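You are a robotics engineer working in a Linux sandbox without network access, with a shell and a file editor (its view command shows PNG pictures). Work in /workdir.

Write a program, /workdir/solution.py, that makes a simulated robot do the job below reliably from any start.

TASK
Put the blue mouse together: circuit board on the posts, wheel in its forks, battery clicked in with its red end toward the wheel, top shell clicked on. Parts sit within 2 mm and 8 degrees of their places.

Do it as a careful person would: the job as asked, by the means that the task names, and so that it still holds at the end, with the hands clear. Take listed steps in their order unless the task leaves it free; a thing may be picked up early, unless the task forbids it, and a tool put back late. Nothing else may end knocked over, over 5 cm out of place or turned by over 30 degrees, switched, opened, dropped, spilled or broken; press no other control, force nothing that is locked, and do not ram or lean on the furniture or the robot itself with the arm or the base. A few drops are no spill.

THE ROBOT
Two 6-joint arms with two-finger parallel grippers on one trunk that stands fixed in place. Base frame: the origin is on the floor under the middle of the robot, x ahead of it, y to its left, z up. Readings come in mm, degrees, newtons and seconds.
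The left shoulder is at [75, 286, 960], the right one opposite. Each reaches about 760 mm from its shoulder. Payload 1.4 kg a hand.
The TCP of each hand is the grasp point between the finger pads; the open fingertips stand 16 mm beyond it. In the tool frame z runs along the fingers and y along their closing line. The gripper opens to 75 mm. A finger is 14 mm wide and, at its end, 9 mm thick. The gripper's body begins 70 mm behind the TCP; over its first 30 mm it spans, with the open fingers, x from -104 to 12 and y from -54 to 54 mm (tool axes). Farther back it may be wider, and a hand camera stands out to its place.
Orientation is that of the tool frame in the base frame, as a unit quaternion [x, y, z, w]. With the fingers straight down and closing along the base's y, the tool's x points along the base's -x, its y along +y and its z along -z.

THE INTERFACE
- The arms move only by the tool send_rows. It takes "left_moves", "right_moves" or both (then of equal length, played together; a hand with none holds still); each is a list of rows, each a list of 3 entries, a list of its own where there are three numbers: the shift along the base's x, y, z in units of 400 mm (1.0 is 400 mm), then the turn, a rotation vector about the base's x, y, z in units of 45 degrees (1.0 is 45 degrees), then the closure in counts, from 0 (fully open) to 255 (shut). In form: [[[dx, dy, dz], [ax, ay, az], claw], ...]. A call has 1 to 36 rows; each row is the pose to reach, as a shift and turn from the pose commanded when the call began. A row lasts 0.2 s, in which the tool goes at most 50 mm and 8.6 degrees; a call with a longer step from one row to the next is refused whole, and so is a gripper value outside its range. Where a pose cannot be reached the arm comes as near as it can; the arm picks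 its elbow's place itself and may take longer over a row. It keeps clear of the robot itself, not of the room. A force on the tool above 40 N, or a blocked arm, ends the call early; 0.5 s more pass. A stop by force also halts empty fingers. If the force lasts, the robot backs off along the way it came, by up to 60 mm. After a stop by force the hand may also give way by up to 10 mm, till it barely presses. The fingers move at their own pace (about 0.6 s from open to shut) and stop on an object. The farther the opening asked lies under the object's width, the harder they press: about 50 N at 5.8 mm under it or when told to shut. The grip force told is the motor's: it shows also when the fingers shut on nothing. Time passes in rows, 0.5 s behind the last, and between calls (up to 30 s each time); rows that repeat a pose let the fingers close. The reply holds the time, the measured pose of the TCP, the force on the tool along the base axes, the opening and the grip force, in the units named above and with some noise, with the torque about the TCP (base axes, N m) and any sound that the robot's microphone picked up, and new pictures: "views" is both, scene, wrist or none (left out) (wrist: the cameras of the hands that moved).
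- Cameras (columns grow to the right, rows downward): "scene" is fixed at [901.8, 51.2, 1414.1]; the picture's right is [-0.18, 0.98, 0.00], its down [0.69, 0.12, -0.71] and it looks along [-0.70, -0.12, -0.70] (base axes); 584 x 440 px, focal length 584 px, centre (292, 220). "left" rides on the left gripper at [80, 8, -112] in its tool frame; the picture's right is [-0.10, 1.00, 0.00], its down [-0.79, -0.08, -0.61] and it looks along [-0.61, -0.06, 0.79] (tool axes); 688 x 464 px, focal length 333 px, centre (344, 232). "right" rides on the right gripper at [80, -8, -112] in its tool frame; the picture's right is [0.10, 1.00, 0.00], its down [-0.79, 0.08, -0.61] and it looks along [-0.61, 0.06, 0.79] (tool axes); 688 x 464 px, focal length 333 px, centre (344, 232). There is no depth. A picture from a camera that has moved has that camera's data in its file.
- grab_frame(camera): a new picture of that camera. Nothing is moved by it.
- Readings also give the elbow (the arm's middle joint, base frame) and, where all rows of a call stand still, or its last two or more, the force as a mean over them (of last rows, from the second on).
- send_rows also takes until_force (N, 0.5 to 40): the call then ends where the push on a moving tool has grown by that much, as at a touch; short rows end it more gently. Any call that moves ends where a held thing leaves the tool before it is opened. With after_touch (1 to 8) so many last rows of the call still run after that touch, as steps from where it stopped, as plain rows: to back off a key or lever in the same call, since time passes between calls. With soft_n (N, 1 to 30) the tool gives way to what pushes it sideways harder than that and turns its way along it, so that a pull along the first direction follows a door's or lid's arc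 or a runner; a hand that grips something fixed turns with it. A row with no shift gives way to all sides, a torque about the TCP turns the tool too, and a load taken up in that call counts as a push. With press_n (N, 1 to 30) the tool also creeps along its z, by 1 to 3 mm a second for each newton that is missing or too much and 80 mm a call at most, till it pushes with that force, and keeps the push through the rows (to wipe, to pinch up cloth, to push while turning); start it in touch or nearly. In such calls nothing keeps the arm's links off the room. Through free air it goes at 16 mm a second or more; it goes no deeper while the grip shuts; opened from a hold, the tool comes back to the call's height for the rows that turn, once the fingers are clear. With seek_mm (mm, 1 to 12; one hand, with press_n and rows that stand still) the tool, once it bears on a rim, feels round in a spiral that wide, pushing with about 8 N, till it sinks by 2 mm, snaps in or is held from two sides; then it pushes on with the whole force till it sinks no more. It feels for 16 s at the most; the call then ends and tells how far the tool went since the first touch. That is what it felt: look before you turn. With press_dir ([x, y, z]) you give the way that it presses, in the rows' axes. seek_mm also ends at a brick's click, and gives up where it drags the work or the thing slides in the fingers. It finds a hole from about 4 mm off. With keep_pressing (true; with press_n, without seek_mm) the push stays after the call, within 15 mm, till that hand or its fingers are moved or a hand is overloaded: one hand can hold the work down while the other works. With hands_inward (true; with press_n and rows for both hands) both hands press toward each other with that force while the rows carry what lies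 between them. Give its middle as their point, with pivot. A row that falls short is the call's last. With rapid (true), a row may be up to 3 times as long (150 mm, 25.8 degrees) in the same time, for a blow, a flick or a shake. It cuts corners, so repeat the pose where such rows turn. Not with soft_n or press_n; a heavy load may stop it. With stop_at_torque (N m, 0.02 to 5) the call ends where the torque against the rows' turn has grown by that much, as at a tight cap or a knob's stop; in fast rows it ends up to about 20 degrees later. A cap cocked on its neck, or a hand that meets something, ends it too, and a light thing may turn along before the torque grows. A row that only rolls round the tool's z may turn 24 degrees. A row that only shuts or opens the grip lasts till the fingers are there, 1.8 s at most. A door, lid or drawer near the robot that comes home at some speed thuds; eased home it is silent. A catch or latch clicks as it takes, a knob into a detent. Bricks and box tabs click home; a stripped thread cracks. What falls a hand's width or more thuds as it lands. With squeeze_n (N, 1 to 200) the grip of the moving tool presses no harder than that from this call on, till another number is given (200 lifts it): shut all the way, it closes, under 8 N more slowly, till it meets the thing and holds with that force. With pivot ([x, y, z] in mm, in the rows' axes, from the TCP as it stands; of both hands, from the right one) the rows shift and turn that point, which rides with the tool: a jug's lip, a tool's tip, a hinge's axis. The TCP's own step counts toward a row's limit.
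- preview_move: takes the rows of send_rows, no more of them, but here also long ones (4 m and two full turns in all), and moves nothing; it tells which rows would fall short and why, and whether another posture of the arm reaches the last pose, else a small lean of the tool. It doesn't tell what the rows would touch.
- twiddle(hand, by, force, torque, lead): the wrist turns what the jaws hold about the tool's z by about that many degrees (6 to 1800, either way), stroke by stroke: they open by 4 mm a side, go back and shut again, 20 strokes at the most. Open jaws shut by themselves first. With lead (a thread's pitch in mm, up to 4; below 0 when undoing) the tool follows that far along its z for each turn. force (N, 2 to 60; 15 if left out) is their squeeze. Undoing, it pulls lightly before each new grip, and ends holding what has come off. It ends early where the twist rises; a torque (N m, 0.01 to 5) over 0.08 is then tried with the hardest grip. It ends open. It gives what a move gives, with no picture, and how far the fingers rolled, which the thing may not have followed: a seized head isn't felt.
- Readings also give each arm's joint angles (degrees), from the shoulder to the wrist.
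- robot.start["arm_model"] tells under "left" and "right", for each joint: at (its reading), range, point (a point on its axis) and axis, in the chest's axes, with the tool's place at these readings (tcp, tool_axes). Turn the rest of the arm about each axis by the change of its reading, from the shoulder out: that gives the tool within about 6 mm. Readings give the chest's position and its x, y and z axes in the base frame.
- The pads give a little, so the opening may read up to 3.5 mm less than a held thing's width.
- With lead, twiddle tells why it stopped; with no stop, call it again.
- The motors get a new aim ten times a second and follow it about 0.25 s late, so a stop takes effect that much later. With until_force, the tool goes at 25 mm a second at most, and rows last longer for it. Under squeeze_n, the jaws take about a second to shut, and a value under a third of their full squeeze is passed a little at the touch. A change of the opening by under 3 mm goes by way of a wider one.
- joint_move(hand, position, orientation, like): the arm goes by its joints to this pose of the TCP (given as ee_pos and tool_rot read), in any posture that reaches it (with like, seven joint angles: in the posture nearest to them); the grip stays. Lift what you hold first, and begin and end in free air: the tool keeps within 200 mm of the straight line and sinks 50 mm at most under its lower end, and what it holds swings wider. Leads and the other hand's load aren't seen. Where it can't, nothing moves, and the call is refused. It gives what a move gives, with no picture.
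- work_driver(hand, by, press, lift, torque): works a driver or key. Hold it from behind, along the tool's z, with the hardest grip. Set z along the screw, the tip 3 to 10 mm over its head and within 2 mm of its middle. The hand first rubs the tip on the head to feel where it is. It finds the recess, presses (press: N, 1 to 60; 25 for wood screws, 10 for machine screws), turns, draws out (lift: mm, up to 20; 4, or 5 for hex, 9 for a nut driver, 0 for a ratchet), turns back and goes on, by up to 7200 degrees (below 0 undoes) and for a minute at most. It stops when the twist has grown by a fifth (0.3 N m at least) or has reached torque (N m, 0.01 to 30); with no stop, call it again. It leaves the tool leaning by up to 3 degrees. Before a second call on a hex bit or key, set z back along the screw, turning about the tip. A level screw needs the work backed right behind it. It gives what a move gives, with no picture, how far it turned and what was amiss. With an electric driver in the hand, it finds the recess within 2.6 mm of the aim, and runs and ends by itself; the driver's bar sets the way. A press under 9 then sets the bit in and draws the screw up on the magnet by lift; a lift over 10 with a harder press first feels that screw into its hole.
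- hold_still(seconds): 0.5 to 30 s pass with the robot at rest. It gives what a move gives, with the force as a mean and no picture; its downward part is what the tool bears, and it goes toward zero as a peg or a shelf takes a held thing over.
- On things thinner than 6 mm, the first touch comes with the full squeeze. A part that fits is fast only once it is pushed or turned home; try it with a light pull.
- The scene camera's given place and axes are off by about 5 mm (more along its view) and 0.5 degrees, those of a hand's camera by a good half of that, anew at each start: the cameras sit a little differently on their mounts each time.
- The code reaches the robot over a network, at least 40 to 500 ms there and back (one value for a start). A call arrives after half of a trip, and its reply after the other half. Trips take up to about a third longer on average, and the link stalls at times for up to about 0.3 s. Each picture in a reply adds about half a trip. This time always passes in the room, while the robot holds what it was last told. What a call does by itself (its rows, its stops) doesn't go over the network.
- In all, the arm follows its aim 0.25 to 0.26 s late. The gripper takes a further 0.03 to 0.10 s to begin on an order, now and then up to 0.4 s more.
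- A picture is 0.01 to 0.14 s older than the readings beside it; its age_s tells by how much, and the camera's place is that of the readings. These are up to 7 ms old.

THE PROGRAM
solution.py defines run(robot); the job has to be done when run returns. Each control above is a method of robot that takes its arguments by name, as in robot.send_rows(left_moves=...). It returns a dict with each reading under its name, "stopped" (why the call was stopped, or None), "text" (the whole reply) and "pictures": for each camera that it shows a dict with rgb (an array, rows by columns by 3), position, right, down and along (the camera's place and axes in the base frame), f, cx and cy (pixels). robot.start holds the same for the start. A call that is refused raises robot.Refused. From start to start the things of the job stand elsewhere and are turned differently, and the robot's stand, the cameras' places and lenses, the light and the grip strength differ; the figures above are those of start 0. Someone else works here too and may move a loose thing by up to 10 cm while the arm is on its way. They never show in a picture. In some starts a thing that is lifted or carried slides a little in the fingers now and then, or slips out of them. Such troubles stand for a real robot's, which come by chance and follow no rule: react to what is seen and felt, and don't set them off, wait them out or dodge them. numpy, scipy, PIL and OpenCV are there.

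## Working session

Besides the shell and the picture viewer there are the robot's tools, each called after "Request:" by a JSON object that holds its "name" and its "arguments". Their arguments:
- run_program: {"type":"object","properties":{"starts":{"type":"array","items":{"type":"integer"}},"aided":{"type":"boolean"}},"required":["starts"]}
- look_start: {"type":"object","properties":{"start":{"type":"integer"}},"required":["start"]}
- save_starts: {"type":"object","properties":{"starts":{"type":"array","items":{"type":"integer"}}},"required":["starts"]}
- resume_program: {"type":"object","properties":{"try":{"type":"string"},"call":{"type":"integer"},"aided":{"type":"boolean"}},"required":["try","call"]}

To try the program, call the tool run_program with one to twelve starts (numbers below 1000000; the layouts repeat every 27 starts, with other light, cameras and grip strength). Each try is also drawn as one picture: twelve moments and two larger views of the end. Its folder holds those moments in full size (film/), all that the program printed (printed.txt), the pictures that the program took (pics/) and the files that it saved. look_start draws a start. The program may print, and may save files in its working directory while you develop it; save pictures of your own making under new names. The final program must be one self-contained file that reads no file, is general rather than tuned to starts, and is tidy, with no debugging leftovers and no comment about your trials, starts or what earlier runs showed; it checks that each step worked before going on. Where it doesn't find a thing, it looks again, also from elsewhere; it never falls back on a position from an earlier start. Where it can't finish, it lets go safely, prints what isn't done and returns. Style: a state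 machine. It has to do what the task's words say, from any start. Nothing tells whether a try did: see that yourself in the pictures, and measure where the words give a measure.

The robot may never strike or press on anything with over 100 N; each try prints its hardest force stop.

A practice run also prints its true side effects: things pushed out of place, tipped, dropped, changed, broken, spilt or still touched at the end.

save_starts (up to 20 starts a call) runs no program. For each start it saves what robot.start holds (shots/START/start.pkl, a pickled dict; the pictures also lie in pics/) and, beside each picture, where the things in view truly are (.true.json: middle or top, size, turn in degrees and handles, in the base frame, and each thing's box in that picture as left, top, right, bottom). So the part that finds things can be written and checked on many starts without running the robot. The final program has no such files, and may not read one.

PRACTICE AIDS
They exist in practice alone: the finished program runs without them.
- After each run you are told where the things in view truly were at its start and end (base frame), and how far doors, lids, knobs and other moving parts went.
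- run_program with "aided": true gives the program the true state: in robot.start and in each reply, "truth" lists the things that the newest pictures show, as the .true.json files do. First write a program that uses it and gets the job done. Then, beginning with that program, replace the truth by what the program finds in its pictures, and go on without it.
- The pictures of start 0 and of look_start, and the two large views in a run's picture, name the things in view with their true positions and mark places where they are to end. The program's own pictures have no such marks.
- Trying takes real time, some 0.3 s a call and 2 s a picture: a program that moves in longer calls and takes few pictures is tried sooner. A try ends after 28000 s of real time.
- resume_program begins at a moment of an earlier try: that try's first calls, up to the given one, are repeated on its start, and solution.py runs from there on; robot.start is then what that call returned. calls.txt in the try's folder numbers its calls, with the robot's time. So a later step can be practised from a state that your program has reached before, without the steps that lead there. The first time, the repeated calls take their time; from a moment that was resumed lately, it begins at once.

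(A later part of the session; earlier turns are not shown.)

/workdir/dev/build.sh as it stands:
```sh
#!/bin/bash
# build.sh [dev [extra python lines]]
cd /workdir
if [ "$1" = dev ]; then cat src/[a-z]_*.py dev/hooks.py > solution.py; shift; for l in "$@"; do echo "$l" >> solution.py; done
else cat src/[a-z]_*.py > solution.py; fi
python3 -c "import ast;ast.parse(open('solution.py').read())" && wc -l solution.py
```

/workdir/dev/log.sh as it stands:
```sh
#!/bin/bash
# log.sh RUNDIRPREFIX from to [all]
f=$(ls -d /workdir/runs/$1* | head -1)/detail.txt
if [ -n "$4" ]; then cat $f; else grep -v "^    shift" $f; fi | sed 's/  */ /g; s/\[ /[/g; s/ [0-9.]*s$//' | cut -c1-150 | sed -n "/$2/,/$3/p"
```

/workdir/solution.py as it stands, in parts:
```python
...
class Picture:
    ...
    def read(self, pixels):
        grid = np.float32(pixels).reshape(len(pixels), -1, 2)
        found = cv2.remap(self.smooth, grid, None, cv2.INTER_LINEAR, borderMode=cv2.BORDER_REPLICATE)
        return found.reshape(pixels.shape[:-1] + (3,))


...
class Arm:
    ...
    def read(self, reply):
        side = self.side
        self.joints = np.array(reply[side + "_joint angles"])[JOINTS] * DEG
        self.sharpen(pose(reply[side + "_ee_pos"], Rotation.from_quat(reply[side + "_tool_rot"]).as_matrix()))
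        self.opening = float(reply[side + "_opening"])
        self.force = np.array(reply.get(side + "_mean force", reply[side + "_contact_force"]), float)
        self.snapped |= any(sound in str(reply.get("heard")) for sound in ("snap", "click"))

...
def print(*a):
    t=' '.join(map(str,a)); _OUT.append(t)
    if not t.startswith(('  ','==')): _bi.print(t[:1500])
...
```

```bash
cd /workdir; dev/log.sh 050_start383 '== plan' 'XXX' | grep -E '^(==|Setback| travel| #)' | head -50; echo ------; dev/log.sh 050_start397 '== plan' '== carry' all | cut -c1-170 | grep -vE 'look|recognise' | head -90
```

```text
== plan circuit board #7 t=15 cpu=4
== reach circuit board #7 t=15 cpu=4 ('left', (0, 6, 10.8), 0, False, 1, 0, 0, '')
 travel #9 left [225.9 189. 832.8] miss [0.1 1.2 -1.8] q [28. 3. 137. 39. 89. 29.] F [0.7 -0.3 0.5]
== pick circuit board #15 t=27 cpu=5
 #19 left hand out of reach, approached as far as the arm can: row 3 (row 3: the arm would meet the robot's body; short by 5.0 mm and 0.0 degrees)
Setback with the circuit board: the arm fell short of a pose.
== recover circuit board #19 t=33 cpu=5
== carry circuit board #19 t=33 cpu=5
 #20 left hand out of reach, approached as far as the arm can: row 5 (row 5: the arm would meet the robot's body; short by 13.0 mm and 0.0 degrees)
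Setback with the circuit board: the arm fell short of a pose.
== recover circuit board #20 t=34 cpu=5
== carry circuit board #20 t=34 cpu=5
 #21 left hand out of reach, approached as far as the arm can: row 3 (row 3: the arm would meet the robot's body; short by 7.0 mm and 0.0 degrees)
Setback with the circuit board: the arm fell short of a pose.
== recover circuit board #21 t=36 cpu=5
== carry circuit board #21 t=36 cpu=5
 #22 left hand out of reach, approached as far as the arm can: row 3 (row 3: the arm would meet the robot's body; short by 5.0 mm and 0.0 degrees)
Setback with the circuit board: the arm fell short of a pose.
== recover circuit board #22 t=37 cpu=5
== carry circuit board #22 t=37 cpu=5
 #23 left hand out of reach, approached as far as the arm can: row 3 (row 3: the arm would meet the robot's body; short by 6.0 mm and 0.0 degrees)
Setback with the circuit board: the arm fell short of a pose.
== recover circuit board #23 t=38 cpu=5
== carry circuit board #23 t=38 cpu=5
 #24 left hand out of reach, approached as far as the arm can: row 3 (row 3: the arm would meet the robot's body; short by 8.0 mm and 0.0 degrees)
Setback with the circuit board: the arm fell short of a pose.
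== recover circuit board #24 t=40 cpu=5
== carry circuit board #24 t=40 cpu=5
 travel #26 left [225.5 189.1 832. ] miss [0.3 0.1 -0.2] q [28. 4. 136. 39. 90. 30.] F [0.2 0.2 -0.3]
== set_down circuit board #26 t=43 cpu=5
== choose circuit board #34 t=55 cpu=5
== find circuit board #34 t=55 cpu=5
 travel #35 left [236.1 172.4 872.2] miss [0.6 -0.3 -0.7] q [47. 9. 123. 56. 95. -32.] F [-1. 1.3 -0.5]
== plan circuit board #36 t=59 cpu=7
== reach circuit board #36 t=59 cpu=7 ('left', (0, 6, 10.8), 0, False, 1, 5, 0, '')
 travel #38 left [221.2 189.6 834.3] miss [-0.7 -0.9 -0.5] q [26. 7. 133. 43. 87. 34.] F [0.8 -1. -0.1]
== pick circuit board #46 t=76 cpu=8
== carry circuit board #49 t=80 cpu=8
 travel #50 left [357.9 43.7 838.1] miss [0. -2.1 -0.3] q [49. 32. 96. 50. 93. -83.] F [-0.8 1.2 0.1]
== align circuit board #51 t=86 cpu=8
== insert circuit board #60 t=98 cpu=9
== release circuit board #68 t=109 cpu=9
== inspect circuit board #71 t=115 cpu=9
== choose circuit board #72 t=115 cpu=9
== find wheel #72 t=115 cpu=9
 travel #73 left [308.8 96.1 875.1] miss [-0.8 -0.2 1.9] q [40. 25. 98. 56. 89. 3.] F [1.4 -1.2 0. ]
== plan wheel #74 t=120 cpu=10
== reach wheel #74 t=120 cpu=10 ('left', (0, 0, 6), 0, False, -1, 0, 0, '')
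 travel #76 left [307.9 93.3 843.9] miss [0.8 -0.1 0.4] q [32. 21. 111. 47. 89. 80.] F [-0.3 -0.2 -0.2]
== pick wheel #82 t=133 cpu=11
------
== plan circuit board #7 t=14 cpu=4
== reach circuit board #7 t=14 cpu=5 ('left', (0, 6, 10.8), 0, False, -1, 10, -8, '')
 grip #8 27.2 -> 27.2 0.1 F [-0.1 -0.2 -0.1]
 travel #9 left [226.4 167.4 843.7] miss [0.9 1.2 0.8] q [35. -6. 142. 30. 80. -15.] F [0.3 -1. -0.1]
 tub of screws ok *0.58 s2.0 d2.2 n463 [427. 192.6 760.8]
 circuit board ok *0.94 s1.9 d1.7 n427 [-180.4 -0.4 -1. 19.4 -17.9 -91.8]
 shift #11 asked [0.6 0.3 -22.2] went [2.1 0.8 -19.7] twist 0.3 lead [-0.3 1. -1.8] F [-0.2 -0.4 0.8] op 27.2
 shift #12 asked [-1.3 -0.4 -4.5] went [-1. 0.5 -5.2] twist 0.1 lead [-0.6 0.1 -1.1] F [-0.1 -0. 0.6] op 27.2
 circuit board ok *0.91 s0.9 d0.6 n461 [-180.4 -0.4 -1. 19.4 -17.8 -91.8]
 shift #14 asked [-0.5 -0.9 -18. ] went [0.9 -0.1 -18. ] twist 0.2 lead [-1.6 -0.7 -1.2] F [-0.2 -0.1 1.2] op 27.2
 shift #15 asked [-1.3 -0.8 -1.8] went [-1.3 -0.3 -1.9] twist 0.2 lead [-1.7 -1.2 -1.1] F [0.8 0.1 0.3] op 27.2
 circuit board ok *0.87 s2.0 d1.1 n423 [-180.4 -0.3 -0.9 19.4 -17.8 -91.9]
== pick circuit board #16 t=29 cpu=5
 grip #17 0.0 -> 14.3 57.5 F [-0.7 1.2 2. ]
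 shift #18 asked [0. 0. 35.] went [-1.9 0.3 31.9] twist 0.3 lead [0.8 -1.5 2. ] F [-0.3 0.8 -1.3] op 14.2
 circuit board ok 0.68 s4.3 d1.4 n405 | *0.68 s0.7 d1.5 n402 [-181.9 -1.5 30.8 17.8 -19.3 -91.5]
 travel #20 left [221.1 176.3 840.4] miss [-0.6 0.9 -2.6] q [22. 6. 135. 42. 78. 34.] F [0.1 -0.1 0.4]
== set_down circuit board #20 t=38 cpu=6
 circuit board ok *0.91 s0.4 d0.1 n409 [-197.8 -2.7 42.4 0.3 0.1 -30.7]
 shift #22 asked [-14.1 1.1 -32. ] went [-13.5 3.6 -32. ] twist 0.2 lead [-1.3 -1.5 -2.4] F [0.2 0.4 1.2] op 14.2
 shift #23 asked [-2. -2.1 -3.2] went [-2.2 -2.2 -4.1] twist 0.2 lead [-1.1 -1.4 -1.5] F [0.1 0.4 1.1] op 14.2
 shift #24 asked [-0. -0.1 -2.5] went [-0.1 -0.4 -3.6] twist 0.0 lead [-1. -1. -0.4] F [0.7 0.3 0.3] op 14.2
 shift #25 asked [0.1 0.1 -2.5] went [0.1 0.2 -1.9] twist 0.2 lead [-1. -1.1 -1. ] F [-0.1 0. 1.3] op 14.2
 shift #26 asked [-0. 0. -2.5] went [-0.6 -0.1 -3.2] twist 0.3 lead [-0.5 -0.9 -0.2] F [0.1 0.2 1. ] op 14.2
 shift #27 asked [0.3 0.1 -2.5] went [0.4 0.2 -2.4] twist 0.1 lead [-0.5 -1. -0.3] F [0. 0.1 0. ] op 14.2
 shift #28 asked [0.1 -0. -2.5] went [0. -0.2 -2.7] twist 0.0 lead [-0.5 -0.9 -0.1] F [-0.5 0.2 1. ] op 14.2
 shift #29 asked [0.1 0.1 -2.5] went [0.5 -0.4 -2.4] twist 0.2 lead [-0.9 -0.4 -0.2] F [-0.8 0.1 1.2] op 14.2
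 shift #30 asked [-0.2 0.4 -2.5] went [0.4 -0.1 -0.4] twist 0.2 lead [-1.5 0.1 -2.3] F [-0.3 0.6 4.2] op 14.2
 shift #31 asked [-0.5 0.4 -2.5] went [-0.1 0.1 -0.2] twist 0.2 lead [-1.9 0.3 -4.6] F [0.3 0.5 5.6] op 14.2
 exert #32 0 went [-0.3 0.3 0.4] lead [0.3 -0.2 -0.4] F [0. 0.1 0.9] op 14.2 gap -5.1
 grip #33 27.2 -> 27.1 0.0 F [-0.3 0.1 0.7]
 shift #34 asked [0. 0. 35.] went [-0.8 0.6 33.1] twist 0.3 lead [1.1 -0.8 1.5] F [-0.2 0.2 -1.2] op 27.1
 grip #35 0.0 -> 0.0 42.4 F [0.7 -0.2 -0.7]
 travel #36 left [251.8 172.9 821.1] miss [0.4 0.2 -0.6] q [26. 21. 122. 46. 84. 25.] F [-1.2 0.6 0.5]
 shift #37 asked [-4.2 0.2 -23.9] went [-1.9 0.2 -23.5] twist 0.2 lead [-1.9 0.2 -1. ] F [0.1 -0.3 1.2] op 0.0
 shift #38 asked [-2.5 0. -2.8] went [-2.2 0.4 -2.5] twist 0.1 lead [-2.2 -0.1 -1.3] F [-0.4 0.1 1.1] op 0.0
 shift #39 asked [-21.2 -0.3 0. ] went [-23.4 0.1 -3.1] twist 0.5 lead [-0.1 -0.4 1.9] F [1.9 -0.3 -1.3] op 0.0
 shift #40 asked [-0.1 -0.4 -4.9] went [1.5 -0.5 -1.9] twist 0.5 lead [-1.6 -0.2 -1.1] F [0.3 0.2 0.8] op 0.0
 shift #41 asked [-1.5 0.1 -3.2] went [-1.9 -0. -3.8] twist 0.1 lead [-1.2 -0.1 -0.5] F [0.3 0.2 0.9] op 0.0
 shift #42 asked [-35.5 0.1 0.3] went [-36.1 2.2 -0.8] twist 0.3 lead [-0.7 -2.1 0.7] F [1.7 -0.2 -1. ] op 0.0
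 shift #43 asked [25. 0. 40.] went [21.8 -2.6 38.7] twist 0.5 lead [2.4 0.4 1.9] F [-0.1 -0.4 -1.3] op 0.0
BURIED at about 164 173
== find circuit board #43 t=76 cpu=6
 travel #44 left [238.7 154.8 874. ] miss [-0.4 -0.3 0.9] q [39. 15. 116. 57. 89. -0.] F [-0.8 0.6 0. ]
 circuit board ok *0.98 s1.5 d6.7 n299 [-233.1 -33.5 -7.8 -0.5 1.1 -45.4]
 bottom shell ok *0.70 s1.4 d4.2 n410 [337.8 14. 765.5]
 wheel ok *0.64 s0.7 d0.7 n76 [-69.9 1.1 -7.7 0.2 -0. 0.1]
== plan circuit board #45 t=80 cpu=7
== pull_out circuit board #45 t=80 cpu=7
 grip #46 66.0 -> 65.7 0.1 F [0.1 0.1 -0.1]
 travel #47 left [209.7 171.9 825.5] miss [-1.4 0. -1. ] q [29. 18. 128. 48. 82. 27.] F [-0.1 -0.1 0.5]
 circuit board ok *0.86 s1.9 d2.1 n286 [-229.6 -33.2 -8.4 -0.4 0.3 -45. ]
 shift #49 asked [-25.1 1.2 -22.1] went [-24.4 1.7 -23.6] twist 0.2 lead [-1.8 -0.4 0.5] F [0.7 0.3 0. ] op 65.7
 shift #50 asked [-3.2 -0.3 0. ] went [-3.8 -0.9 -0.7] twist 0.5 lead [-1.3 0.1 1.2] F [0.9 -0.1 -0.1] op 65.7
 shift #51 asked [-0.9 0.3 -2.5] went [-0.4 0.2 -1.2] twist 0.2 lead [-1.8 0.3 -0. ] F [0.2 0.2 0.7] op 65.7
 shift #52 asked [-0.9 0.2 -2.5] went [-1. 0.4 -1.6] twist 0.2 lead [-1.7 0.1 -0.9] F [0.1 0.2 1. ] op 65.7
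 shift #53 asked [-0.9 -0. -2.5] went [-0.3 -0.1 -2.4] twist 0.2 lead [-2.3 0.1 -1. ] F [-0.1 0.3 1.1] op 65.7
 shift #54 asked [-0.9 0. -2.5] went [-0.7 0.3 -2.8] twist 0.0 lead [-2.5 -0.2 -0.6] F [0.2 0.2 0.9] op 65.7
 shift #55 asked [-0.9 -0.2 -2.5] went [-0.6 -0.3 -2.5] twist 0.0 lead [-2.9 -0.1 -0.6] F [0.5 -0. 0.8] op 65.7
 shift #56 asked [-0.9 0. -2.5] went [-1.6 0.4 -2.6] twist 0.0 lead [-2.1 -0.4 -0.5] F [0.3 0.1 0.7] op 65.7
 shift #57 asked [-0.9 -0.2 -2.5] went [-0.8 -0. -3. ] twist 0.0 lead [-2.2 -0.6 0.1] F [0.1 0.4 0.7] op 65.7
 shift #58 asked [-0.9 -0.2 -2.5] went [-0.3 -0. -2.5] twist 0.1 lead [-2.9 -0.8 0.1] F [0.5 0.5 0.7] op 65.7
 shift #59 asked [-0.9 -0.2 -2.5] went [-1.8 -0.7 -2.5] twist 0.0 lead [-1.9 -0.2 0.2] F [0.5 0.2 0.7] op 65.7
 shift #60 asked [-0.2 0.3 -2.5] went [-0.1 0.3 -0.7] twist 0.0 lead [-2.1 -0.2 -1.6] F [0.5 0.8 3.1] op 65.7
 shift #61 asked [-0.2 0.1 -2.5] went [0.1 0.1 -0.1] twist 0.1 lead [-2.4 -0.2 -3.9] F [0.8 0.9 5. ] op 65.7
 shift #62 asked [-0.2 0. -2.5] went [-0.1 -0.3 -0.3] twist 0.2 lead [-2.6 0.1 -6.1] F [0.9 2. 7.7] op 65.6
 exert #63 0 went [0.4 0.5 0.5] lead [-0.4 -0.5 -0.5] F [-0.2 0.2 0.6] op 65.7 
 grip #64 0.0 -> 33.6 57.1 F [0.1 -0. 0.4]
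 shift #65 asked [0. 0. 15.] went [-0.7 0.4 13.1] twist 0.3 lead [0.4 -0.6 1.4] F [0.2 -0.1 -1. ] op 33.6
 shift #66 asked [60. 0. 0.] went [59. -1.6 1.2] twist 0.4 lead [1.4 0.8 0.2] F [-2.1 0.5 0. ] op 33.6
 shift #67 asked [0. 0. -2.5] went [-0.5 0.3 -1.4] twist 0.2 lead [1.9 0.5 -0.8] F [-0.9 0.1 1. ] op 33.6
 shift #68 asked [0.3 -0.2 -2.5] went [-0.4 0.3 -1.4] twist 0.2 lead [2.6 0. -1.9] F [-1.1 0.1 2.6] op 33.6
 shift #69 asked [0.6 -0.4 -2.5] went [-0. -0.1 -0.2] twist 0.1 lead [3.1 -0.2 -4.2] F [-1.5 0. 3.7] op 33.6
 shift #70 asked [0.6 -0.3 -2.5] went [0.2 -0.4 -0.1] twist 0.1 lead [3.5 -0.1 -6.6] F [-0.1 0.1 5.7] op 33.6
 exert #71 0 went [-0.9 -0.5 0.7] lead [0.9 0.5 -0.7] F [-0.1 0.1 0.4] op 33.6 
 grip #72 48.6 -> 48.8 0.1 F [-0. 0.1 0.3]
Setback with the circuit board: it lay too close to the robot.
== recover circuit board #72 t=126 cpu=8
 shift #73 asked [0. 0. 35.] went [-0.4 0.3 31.4] twist 0.5 lead [1.1 0.1 2.9] F [-0.2 -0.1 -1.2] op 48.8
== choose circuit board #73 t=128 cpu=8
== find circuit board #73 t=128 cpu=8
 travel #74 left [219.8 174.1 862.4] miss [0.5 0.2 0.3] q [25. 26. 114. 66. 77. 22.] F [-1.8 0.3 0.3]
 circuit board ok *0.83 s0.1 d0.6 n342 [-191.1 5.5 -2.8 5.5 -14.9 -44. ]
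== plan circuit board #75 t=130 cpu=9
== reach circuit board #75 t=130 cpu=9 ('left', (0, 6, 10.8), 0, False, -1, 10, 0, '')
 grip #76 27.2 -> 27.3 0.0 F [0.3 -0.2 -0.1]
 travel #77 left [227.1 179.3 842.5] miss [0.2 0.4 1.1] q [23. -1. 141. 34. 79. 23.] F [1.4 -0.6 -0.3]
 bottom shell ok *0.72 s1.4 d2.9 n486 [336.5 15.3 765.9]
 circuit board ok *0.79 s1.5 d2.3 n430 [-189.4 5.8 -2.3 5.7 -14.8 -44.2]
 shift #79 asked [3.1 -0.3 -21.9] went [4.6 -1.3 -20.4] twist 0.5 lead [-1.6 1.8 -0.5] F [-0.2 -0.2 1.2] op 27.3
```

View /workdir/runs/050_start397/film.png

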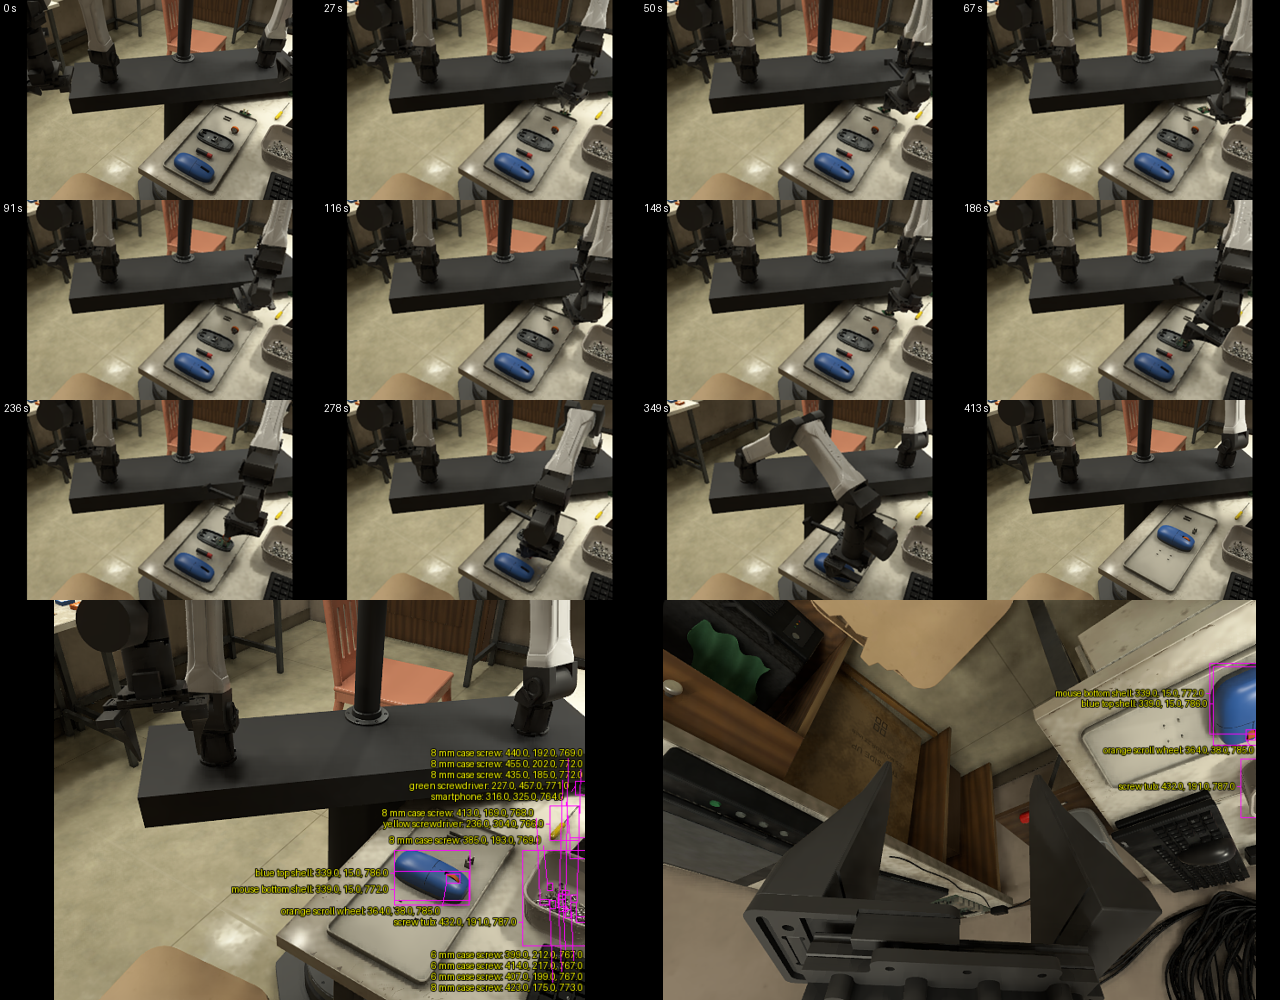

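```bash
cd /workdir; dev/build.sh; awk 'length>120{print FILENAME": "FNR": "length}' solution.py; python3 -m pyflakes solution.py 2>&1 | head; grep -nE 'open\(|pickle|truth|imwrite|print\(|TODO|debug|trial|start [0-9]|earlier|practice' solution.py
python3 - <<'E'
import ast,re,collections
src=open('/workdir/solution.py').read(); t=ast.parse(src)
names=collections.Counter(re.findall(r'[A-Za-z_][A-Za-z_0-9]*',src))
for n in ast.walk(t):
    if isinstance(n,(ast.FunctionDef,ast.ClassDef)) and names[n.name]<2 and not n.name.startswith('__'): print('unused',n.name,n.lineno)
    if isinstance(n,ast.Name) and isinstance(n.ctx,ast.Store) and names[n.id]<2: print('unused var',n.id,n.lineno)
    if isinstance(n,ast.Attribute) and isinstance(n.ctx,ast.Store) and names[n.attr]<2: print('unused attr',n.attr,n.lineno)
E
sed -n 1,30p solution.py
```

```text
1957 solution.py
python3.13: No module named pyflakes
1538:                print(f"Setback with the {self.part.name}: {trouble}.")
1543:        print("Not done: " + ", ".join(missing) + "." if missing else "The mouse is put together.")
"""Puts the blue mouse together: circuit board, wheel, battery and top shell, in this order.

The parts are found by fitting their shapes to the edges in the cameras' pictures. A Kalman filter joins these fits
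with the arms' readings, so that the hands are steered by where things truly are. The state machine at the end of the
file takes each part through find, plan, reach, pick, carry, align, insert, release and inspect. A step that has not
worked raises Trouble, upon which the hand backs off and tries again.

Lengths are in mm, angles in radians unless a name or a note says otherwise, poses are 4 x 4 matrices.
"""

import collections
import copy
import dataclasses
import functools
import itertools

import cv2
import numpy as np
from scipy.spatial import Delaunay
from scipy.spatial.transform import Rotation

# ---------------------------------------------------------------- geometry

X, Y, Z = np.eye(3)
DEG = np.pi / 180


def unit(v):
    return v / np.maximum(np.linalg.norm(v, axis=-1, keepdims=True), 1e-12)
```

```bash
cd /workdir; grep -nE '#|"""' solution.py | sed -n 1,400p | cut -c1-150 | awk -F: '$1<1192' | sed 's/  */ /g' | cut -c1-135
```

```text
1:"""Puts the blue mouse together: circuit board, wheel, battery and top shell, in this order.
9:"""
22:# ---------------------------------------------------------------- geometry
33: """The rotation matrix of a rotation vector."""
68: """The pose after a shift and a turn (six numbers) along its own axes."""
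73: """The six numbers that nudge frame to other."""
83: """The pose, rolled about one of its own axes until its z points up as far as it can."""
88:# ---------------------------------------------------------------- models of the things
91: """A coloured triangle mesh made of closed solids."""
105: """Joins rings of points and caps both ends; one colour, or one per cap and band."""
122: """A solid of revolution; the profile holds (radius, place along the axis)."""
128: """An outline with holes (these run the other way round), drawn out over a span."""
146: """A thin dark line on the surface."""
159: """Finds the edges. Clarity and likeness tell how well the real thing's edges and colours match the model's,
160: size_doubt how far its apparent size may be off. Points that are not exact only hide what lies behind."""
190: """A closed outline from its right half, which is listed from back to front."""
208:# Each part's x points to the mouse's right, its y to the mouse's front (the wheel's end), its z up.
309: """The front of the robot's own beam, which reaches out over the bench; in the base frame, with a margin."""
316:# Cuts through a finger: tool z, front and back x, thickness at front and back, gap to the pad's plane.
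334: """A place on a part for the fingertips."""
336: width: float # between the pads
337: room: float # the fingers open this much wider
338: give: float # they may stop this much higher
339: across: int = 0 # the part's axis along which they close
341: pitches: tuple = range(-45, 11, 5) # degrees by which the fingers' backs may be lowered
342: leans: tuple = (0, -4, 4, -8, 8, -13, 13) # and by which they may lean to a side
343: spare: bool = False # round the part's middle: good only for moving it to where another hold can be had
350: hue: tuple = None # middle, spread (degrees) and least saturation of its colour
351: area: float = 0 # of that colour, seen from above
352: patch: tuple = None # the middle of that colour
353: rest: float = 0 # height of its origin over the bench when it lies there
354: lean: float = 3 # degrees by which it may lean as it lies
355: axis: int = None # it looks the same when it is turned about this axis
356: seat: tuple = None # its origin when it is in place, in the bottom shell's axes
357: entry: float = 0 # height over the seat at which it can first touch
376:TOPPLED = 63 * DEG # the wheel's slant when it has fallen over; by its tread it can be stood up again
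393: """The bottom shell with these parts in place, as one model."""
401:# ---------------------------------------------------------------- fitting models to pictures
404:EDGE_SPACING, EDGE_NOISE = 2.5, 1.0 # pixels
408: """For groups of these sizes: each member's group, and its rank in the group."""
414: """One camera picture. Its frame is the camera's pose: x right, y down, z along the view."""
435: """The picture without its colour cast."""
448: """Ever finer copies of the picture, from one in which this span is at most 100 pixels."""
452: """Pixels of points that are given in the camera's axes."""
469: """What a picture should show of some models, each at a pose in the camera's axes."""
493: """The nearest face at each pixel (-1 for none) and its depth."""
510: """How well the tints of the first model agree with the picture's, up to 1."""
525: """Points on a model's visible edges, with the colour step that each should show."""
565: """Measures how well the expected step shows across each edge point, every half pixel."""
583: """For each point, moved by its offset: the miss to the best peak nearby, and a weight."""
590: """Each point's offset across its edge at this pose, and how a nudge changes that."""
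600: """A model's pose in a camera's axes, a score for how well it matches, and the pose's information."""
607: """Moves a model from a near pose onto its edges. The prior is (pose, information matrix)."""
630: """Shifts a model across the picture to where its edges show best; gives the pose and a score."""
647:# ---------------------------------------------------------------- the arms
651:STIFFNESS = np.array([80, 80, 80, 10, 10, 10]) * 1000.0 # of the joints, N mm per radian
655: """An arm's kinematics and its moves, all in terms of its own readings."""
673: """The tool's pose, how each joint nudges it, and the joints' places and axes."""
685: """The joint angles for a tool pose, from a guess; None if it is out of reach."""
697: """Joint angles with the elbow up for a tool pose, from scratch."""
705: """The weight's torque on the shoulder, the elbow and the two wrist joints, roughly scaled."""
721: """Brings the coarsely rounded joint angles in line with a reading of the tool's pose."""
728: """Commands tool poses, one for each row."""
739: """Commands the aim anew, in free air: after a stop the robot's own command is only roughly known."""
746: """Moves through waypoints in joint space, at most pace mm a row, and rests there."""
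763: """Leads the command so that a point of the tool pushes where it is; both are in the tool's axes."""
768: """How far the command lies beyond the tool."""
776:# ---------------------------------------------------------------- what is known, and how well
779: """A covariance of a pose from its spreads in mm and in degrees."""
789: """A pose, and how each unknown nudges it."""
801:# An arm's unknowns are six offsets of its joints, four sags under its weight, and six drifts that follow no rule.
808: """A Kalman filter over the arms' errors, the cameras' mounts and the things' poses."""
827: """Starts a thing afresh, relative to its parent."""
838: """From now on the thing rides with this parent."""
846: """How far the true joints are from these readings, and how that depends on the unknowns."""
854: """The joint readings at which the tool truly is at the goal; None if it can't get there."""
881: """The part of an arm's error that follows no rule changes as the arm moves."""
892: """Takes in a measured pose of a thing in the origin's axes; pull is the data's slope there."""
909:# ---------------------------------------------------------------- seeing things
912:# Scores of a fit: enough where the thing is expected, enough anywhere, and beyond doubt.
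917: """The best fit of a thing's model in a picture, given what is believed plus some slack."""
935: """Refines a start from coarse to fine, and keeps the result if it is the best so far."""
945: """Tries the expected pose, then the shifts, turns and distances that the doubt allows."""
983: """Where the picture has the part's colour; disc makes a round kernel that is so many mm wide."""
995: """Places on the bench where the picture shows something like the part, each with its misfit."""
1019: """Tries the part's model at a place in every heading, and leaning if it may; gives the best fit."""
1042:# ---------------------------------------------------------------- choosing how to hold a part
1048:# A finger takes up the room of these blocks: tool z of the lower face, x of the back, thickness.
1054: """Points on the underside of the fingers, the gripper's body and its camera, in the tool's axes."""
1063: """From each point to the nearest of the boxes, which are given as (frame, low corner, high corner)."""
1077: """How many of the points the boxes hide from the eye, from 0 to 1."""
1082: """Grows as a posture nears the joints' limits or full stretch."""
1094: """A way to hold a part: facing tells at which of its ends the camera is; the angles are in degrees."""
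1116: """The tool's pose in the part's axes. Once held, a part with flat sides lies square to the pads."""
1125: """Weighs the grasps for a part; those of a kind or with a hold that has failed cost more."""
1137: """How awkward it is to have the hand on the part at this pose, and above it; infinite if impossible."""
1154: """The cost of the easiest way from one pose to the other, and its grasp."""
1168: """The easiest grasp of each kind at a pose, with its cost."""
1180: """The easiest way with a change of grasp at one of these spots: its cost, first grasp and stopover."""
```

```bash
cd /workdir; cp solution.py dev/keep/solution_051.py; rm -rf dev/keep/src_051; cp -r src dev/keep/src_051; md5sum solution.py
```

```text
c5fbce691c73a8bc4efcea9b0832207f  solution.py
```

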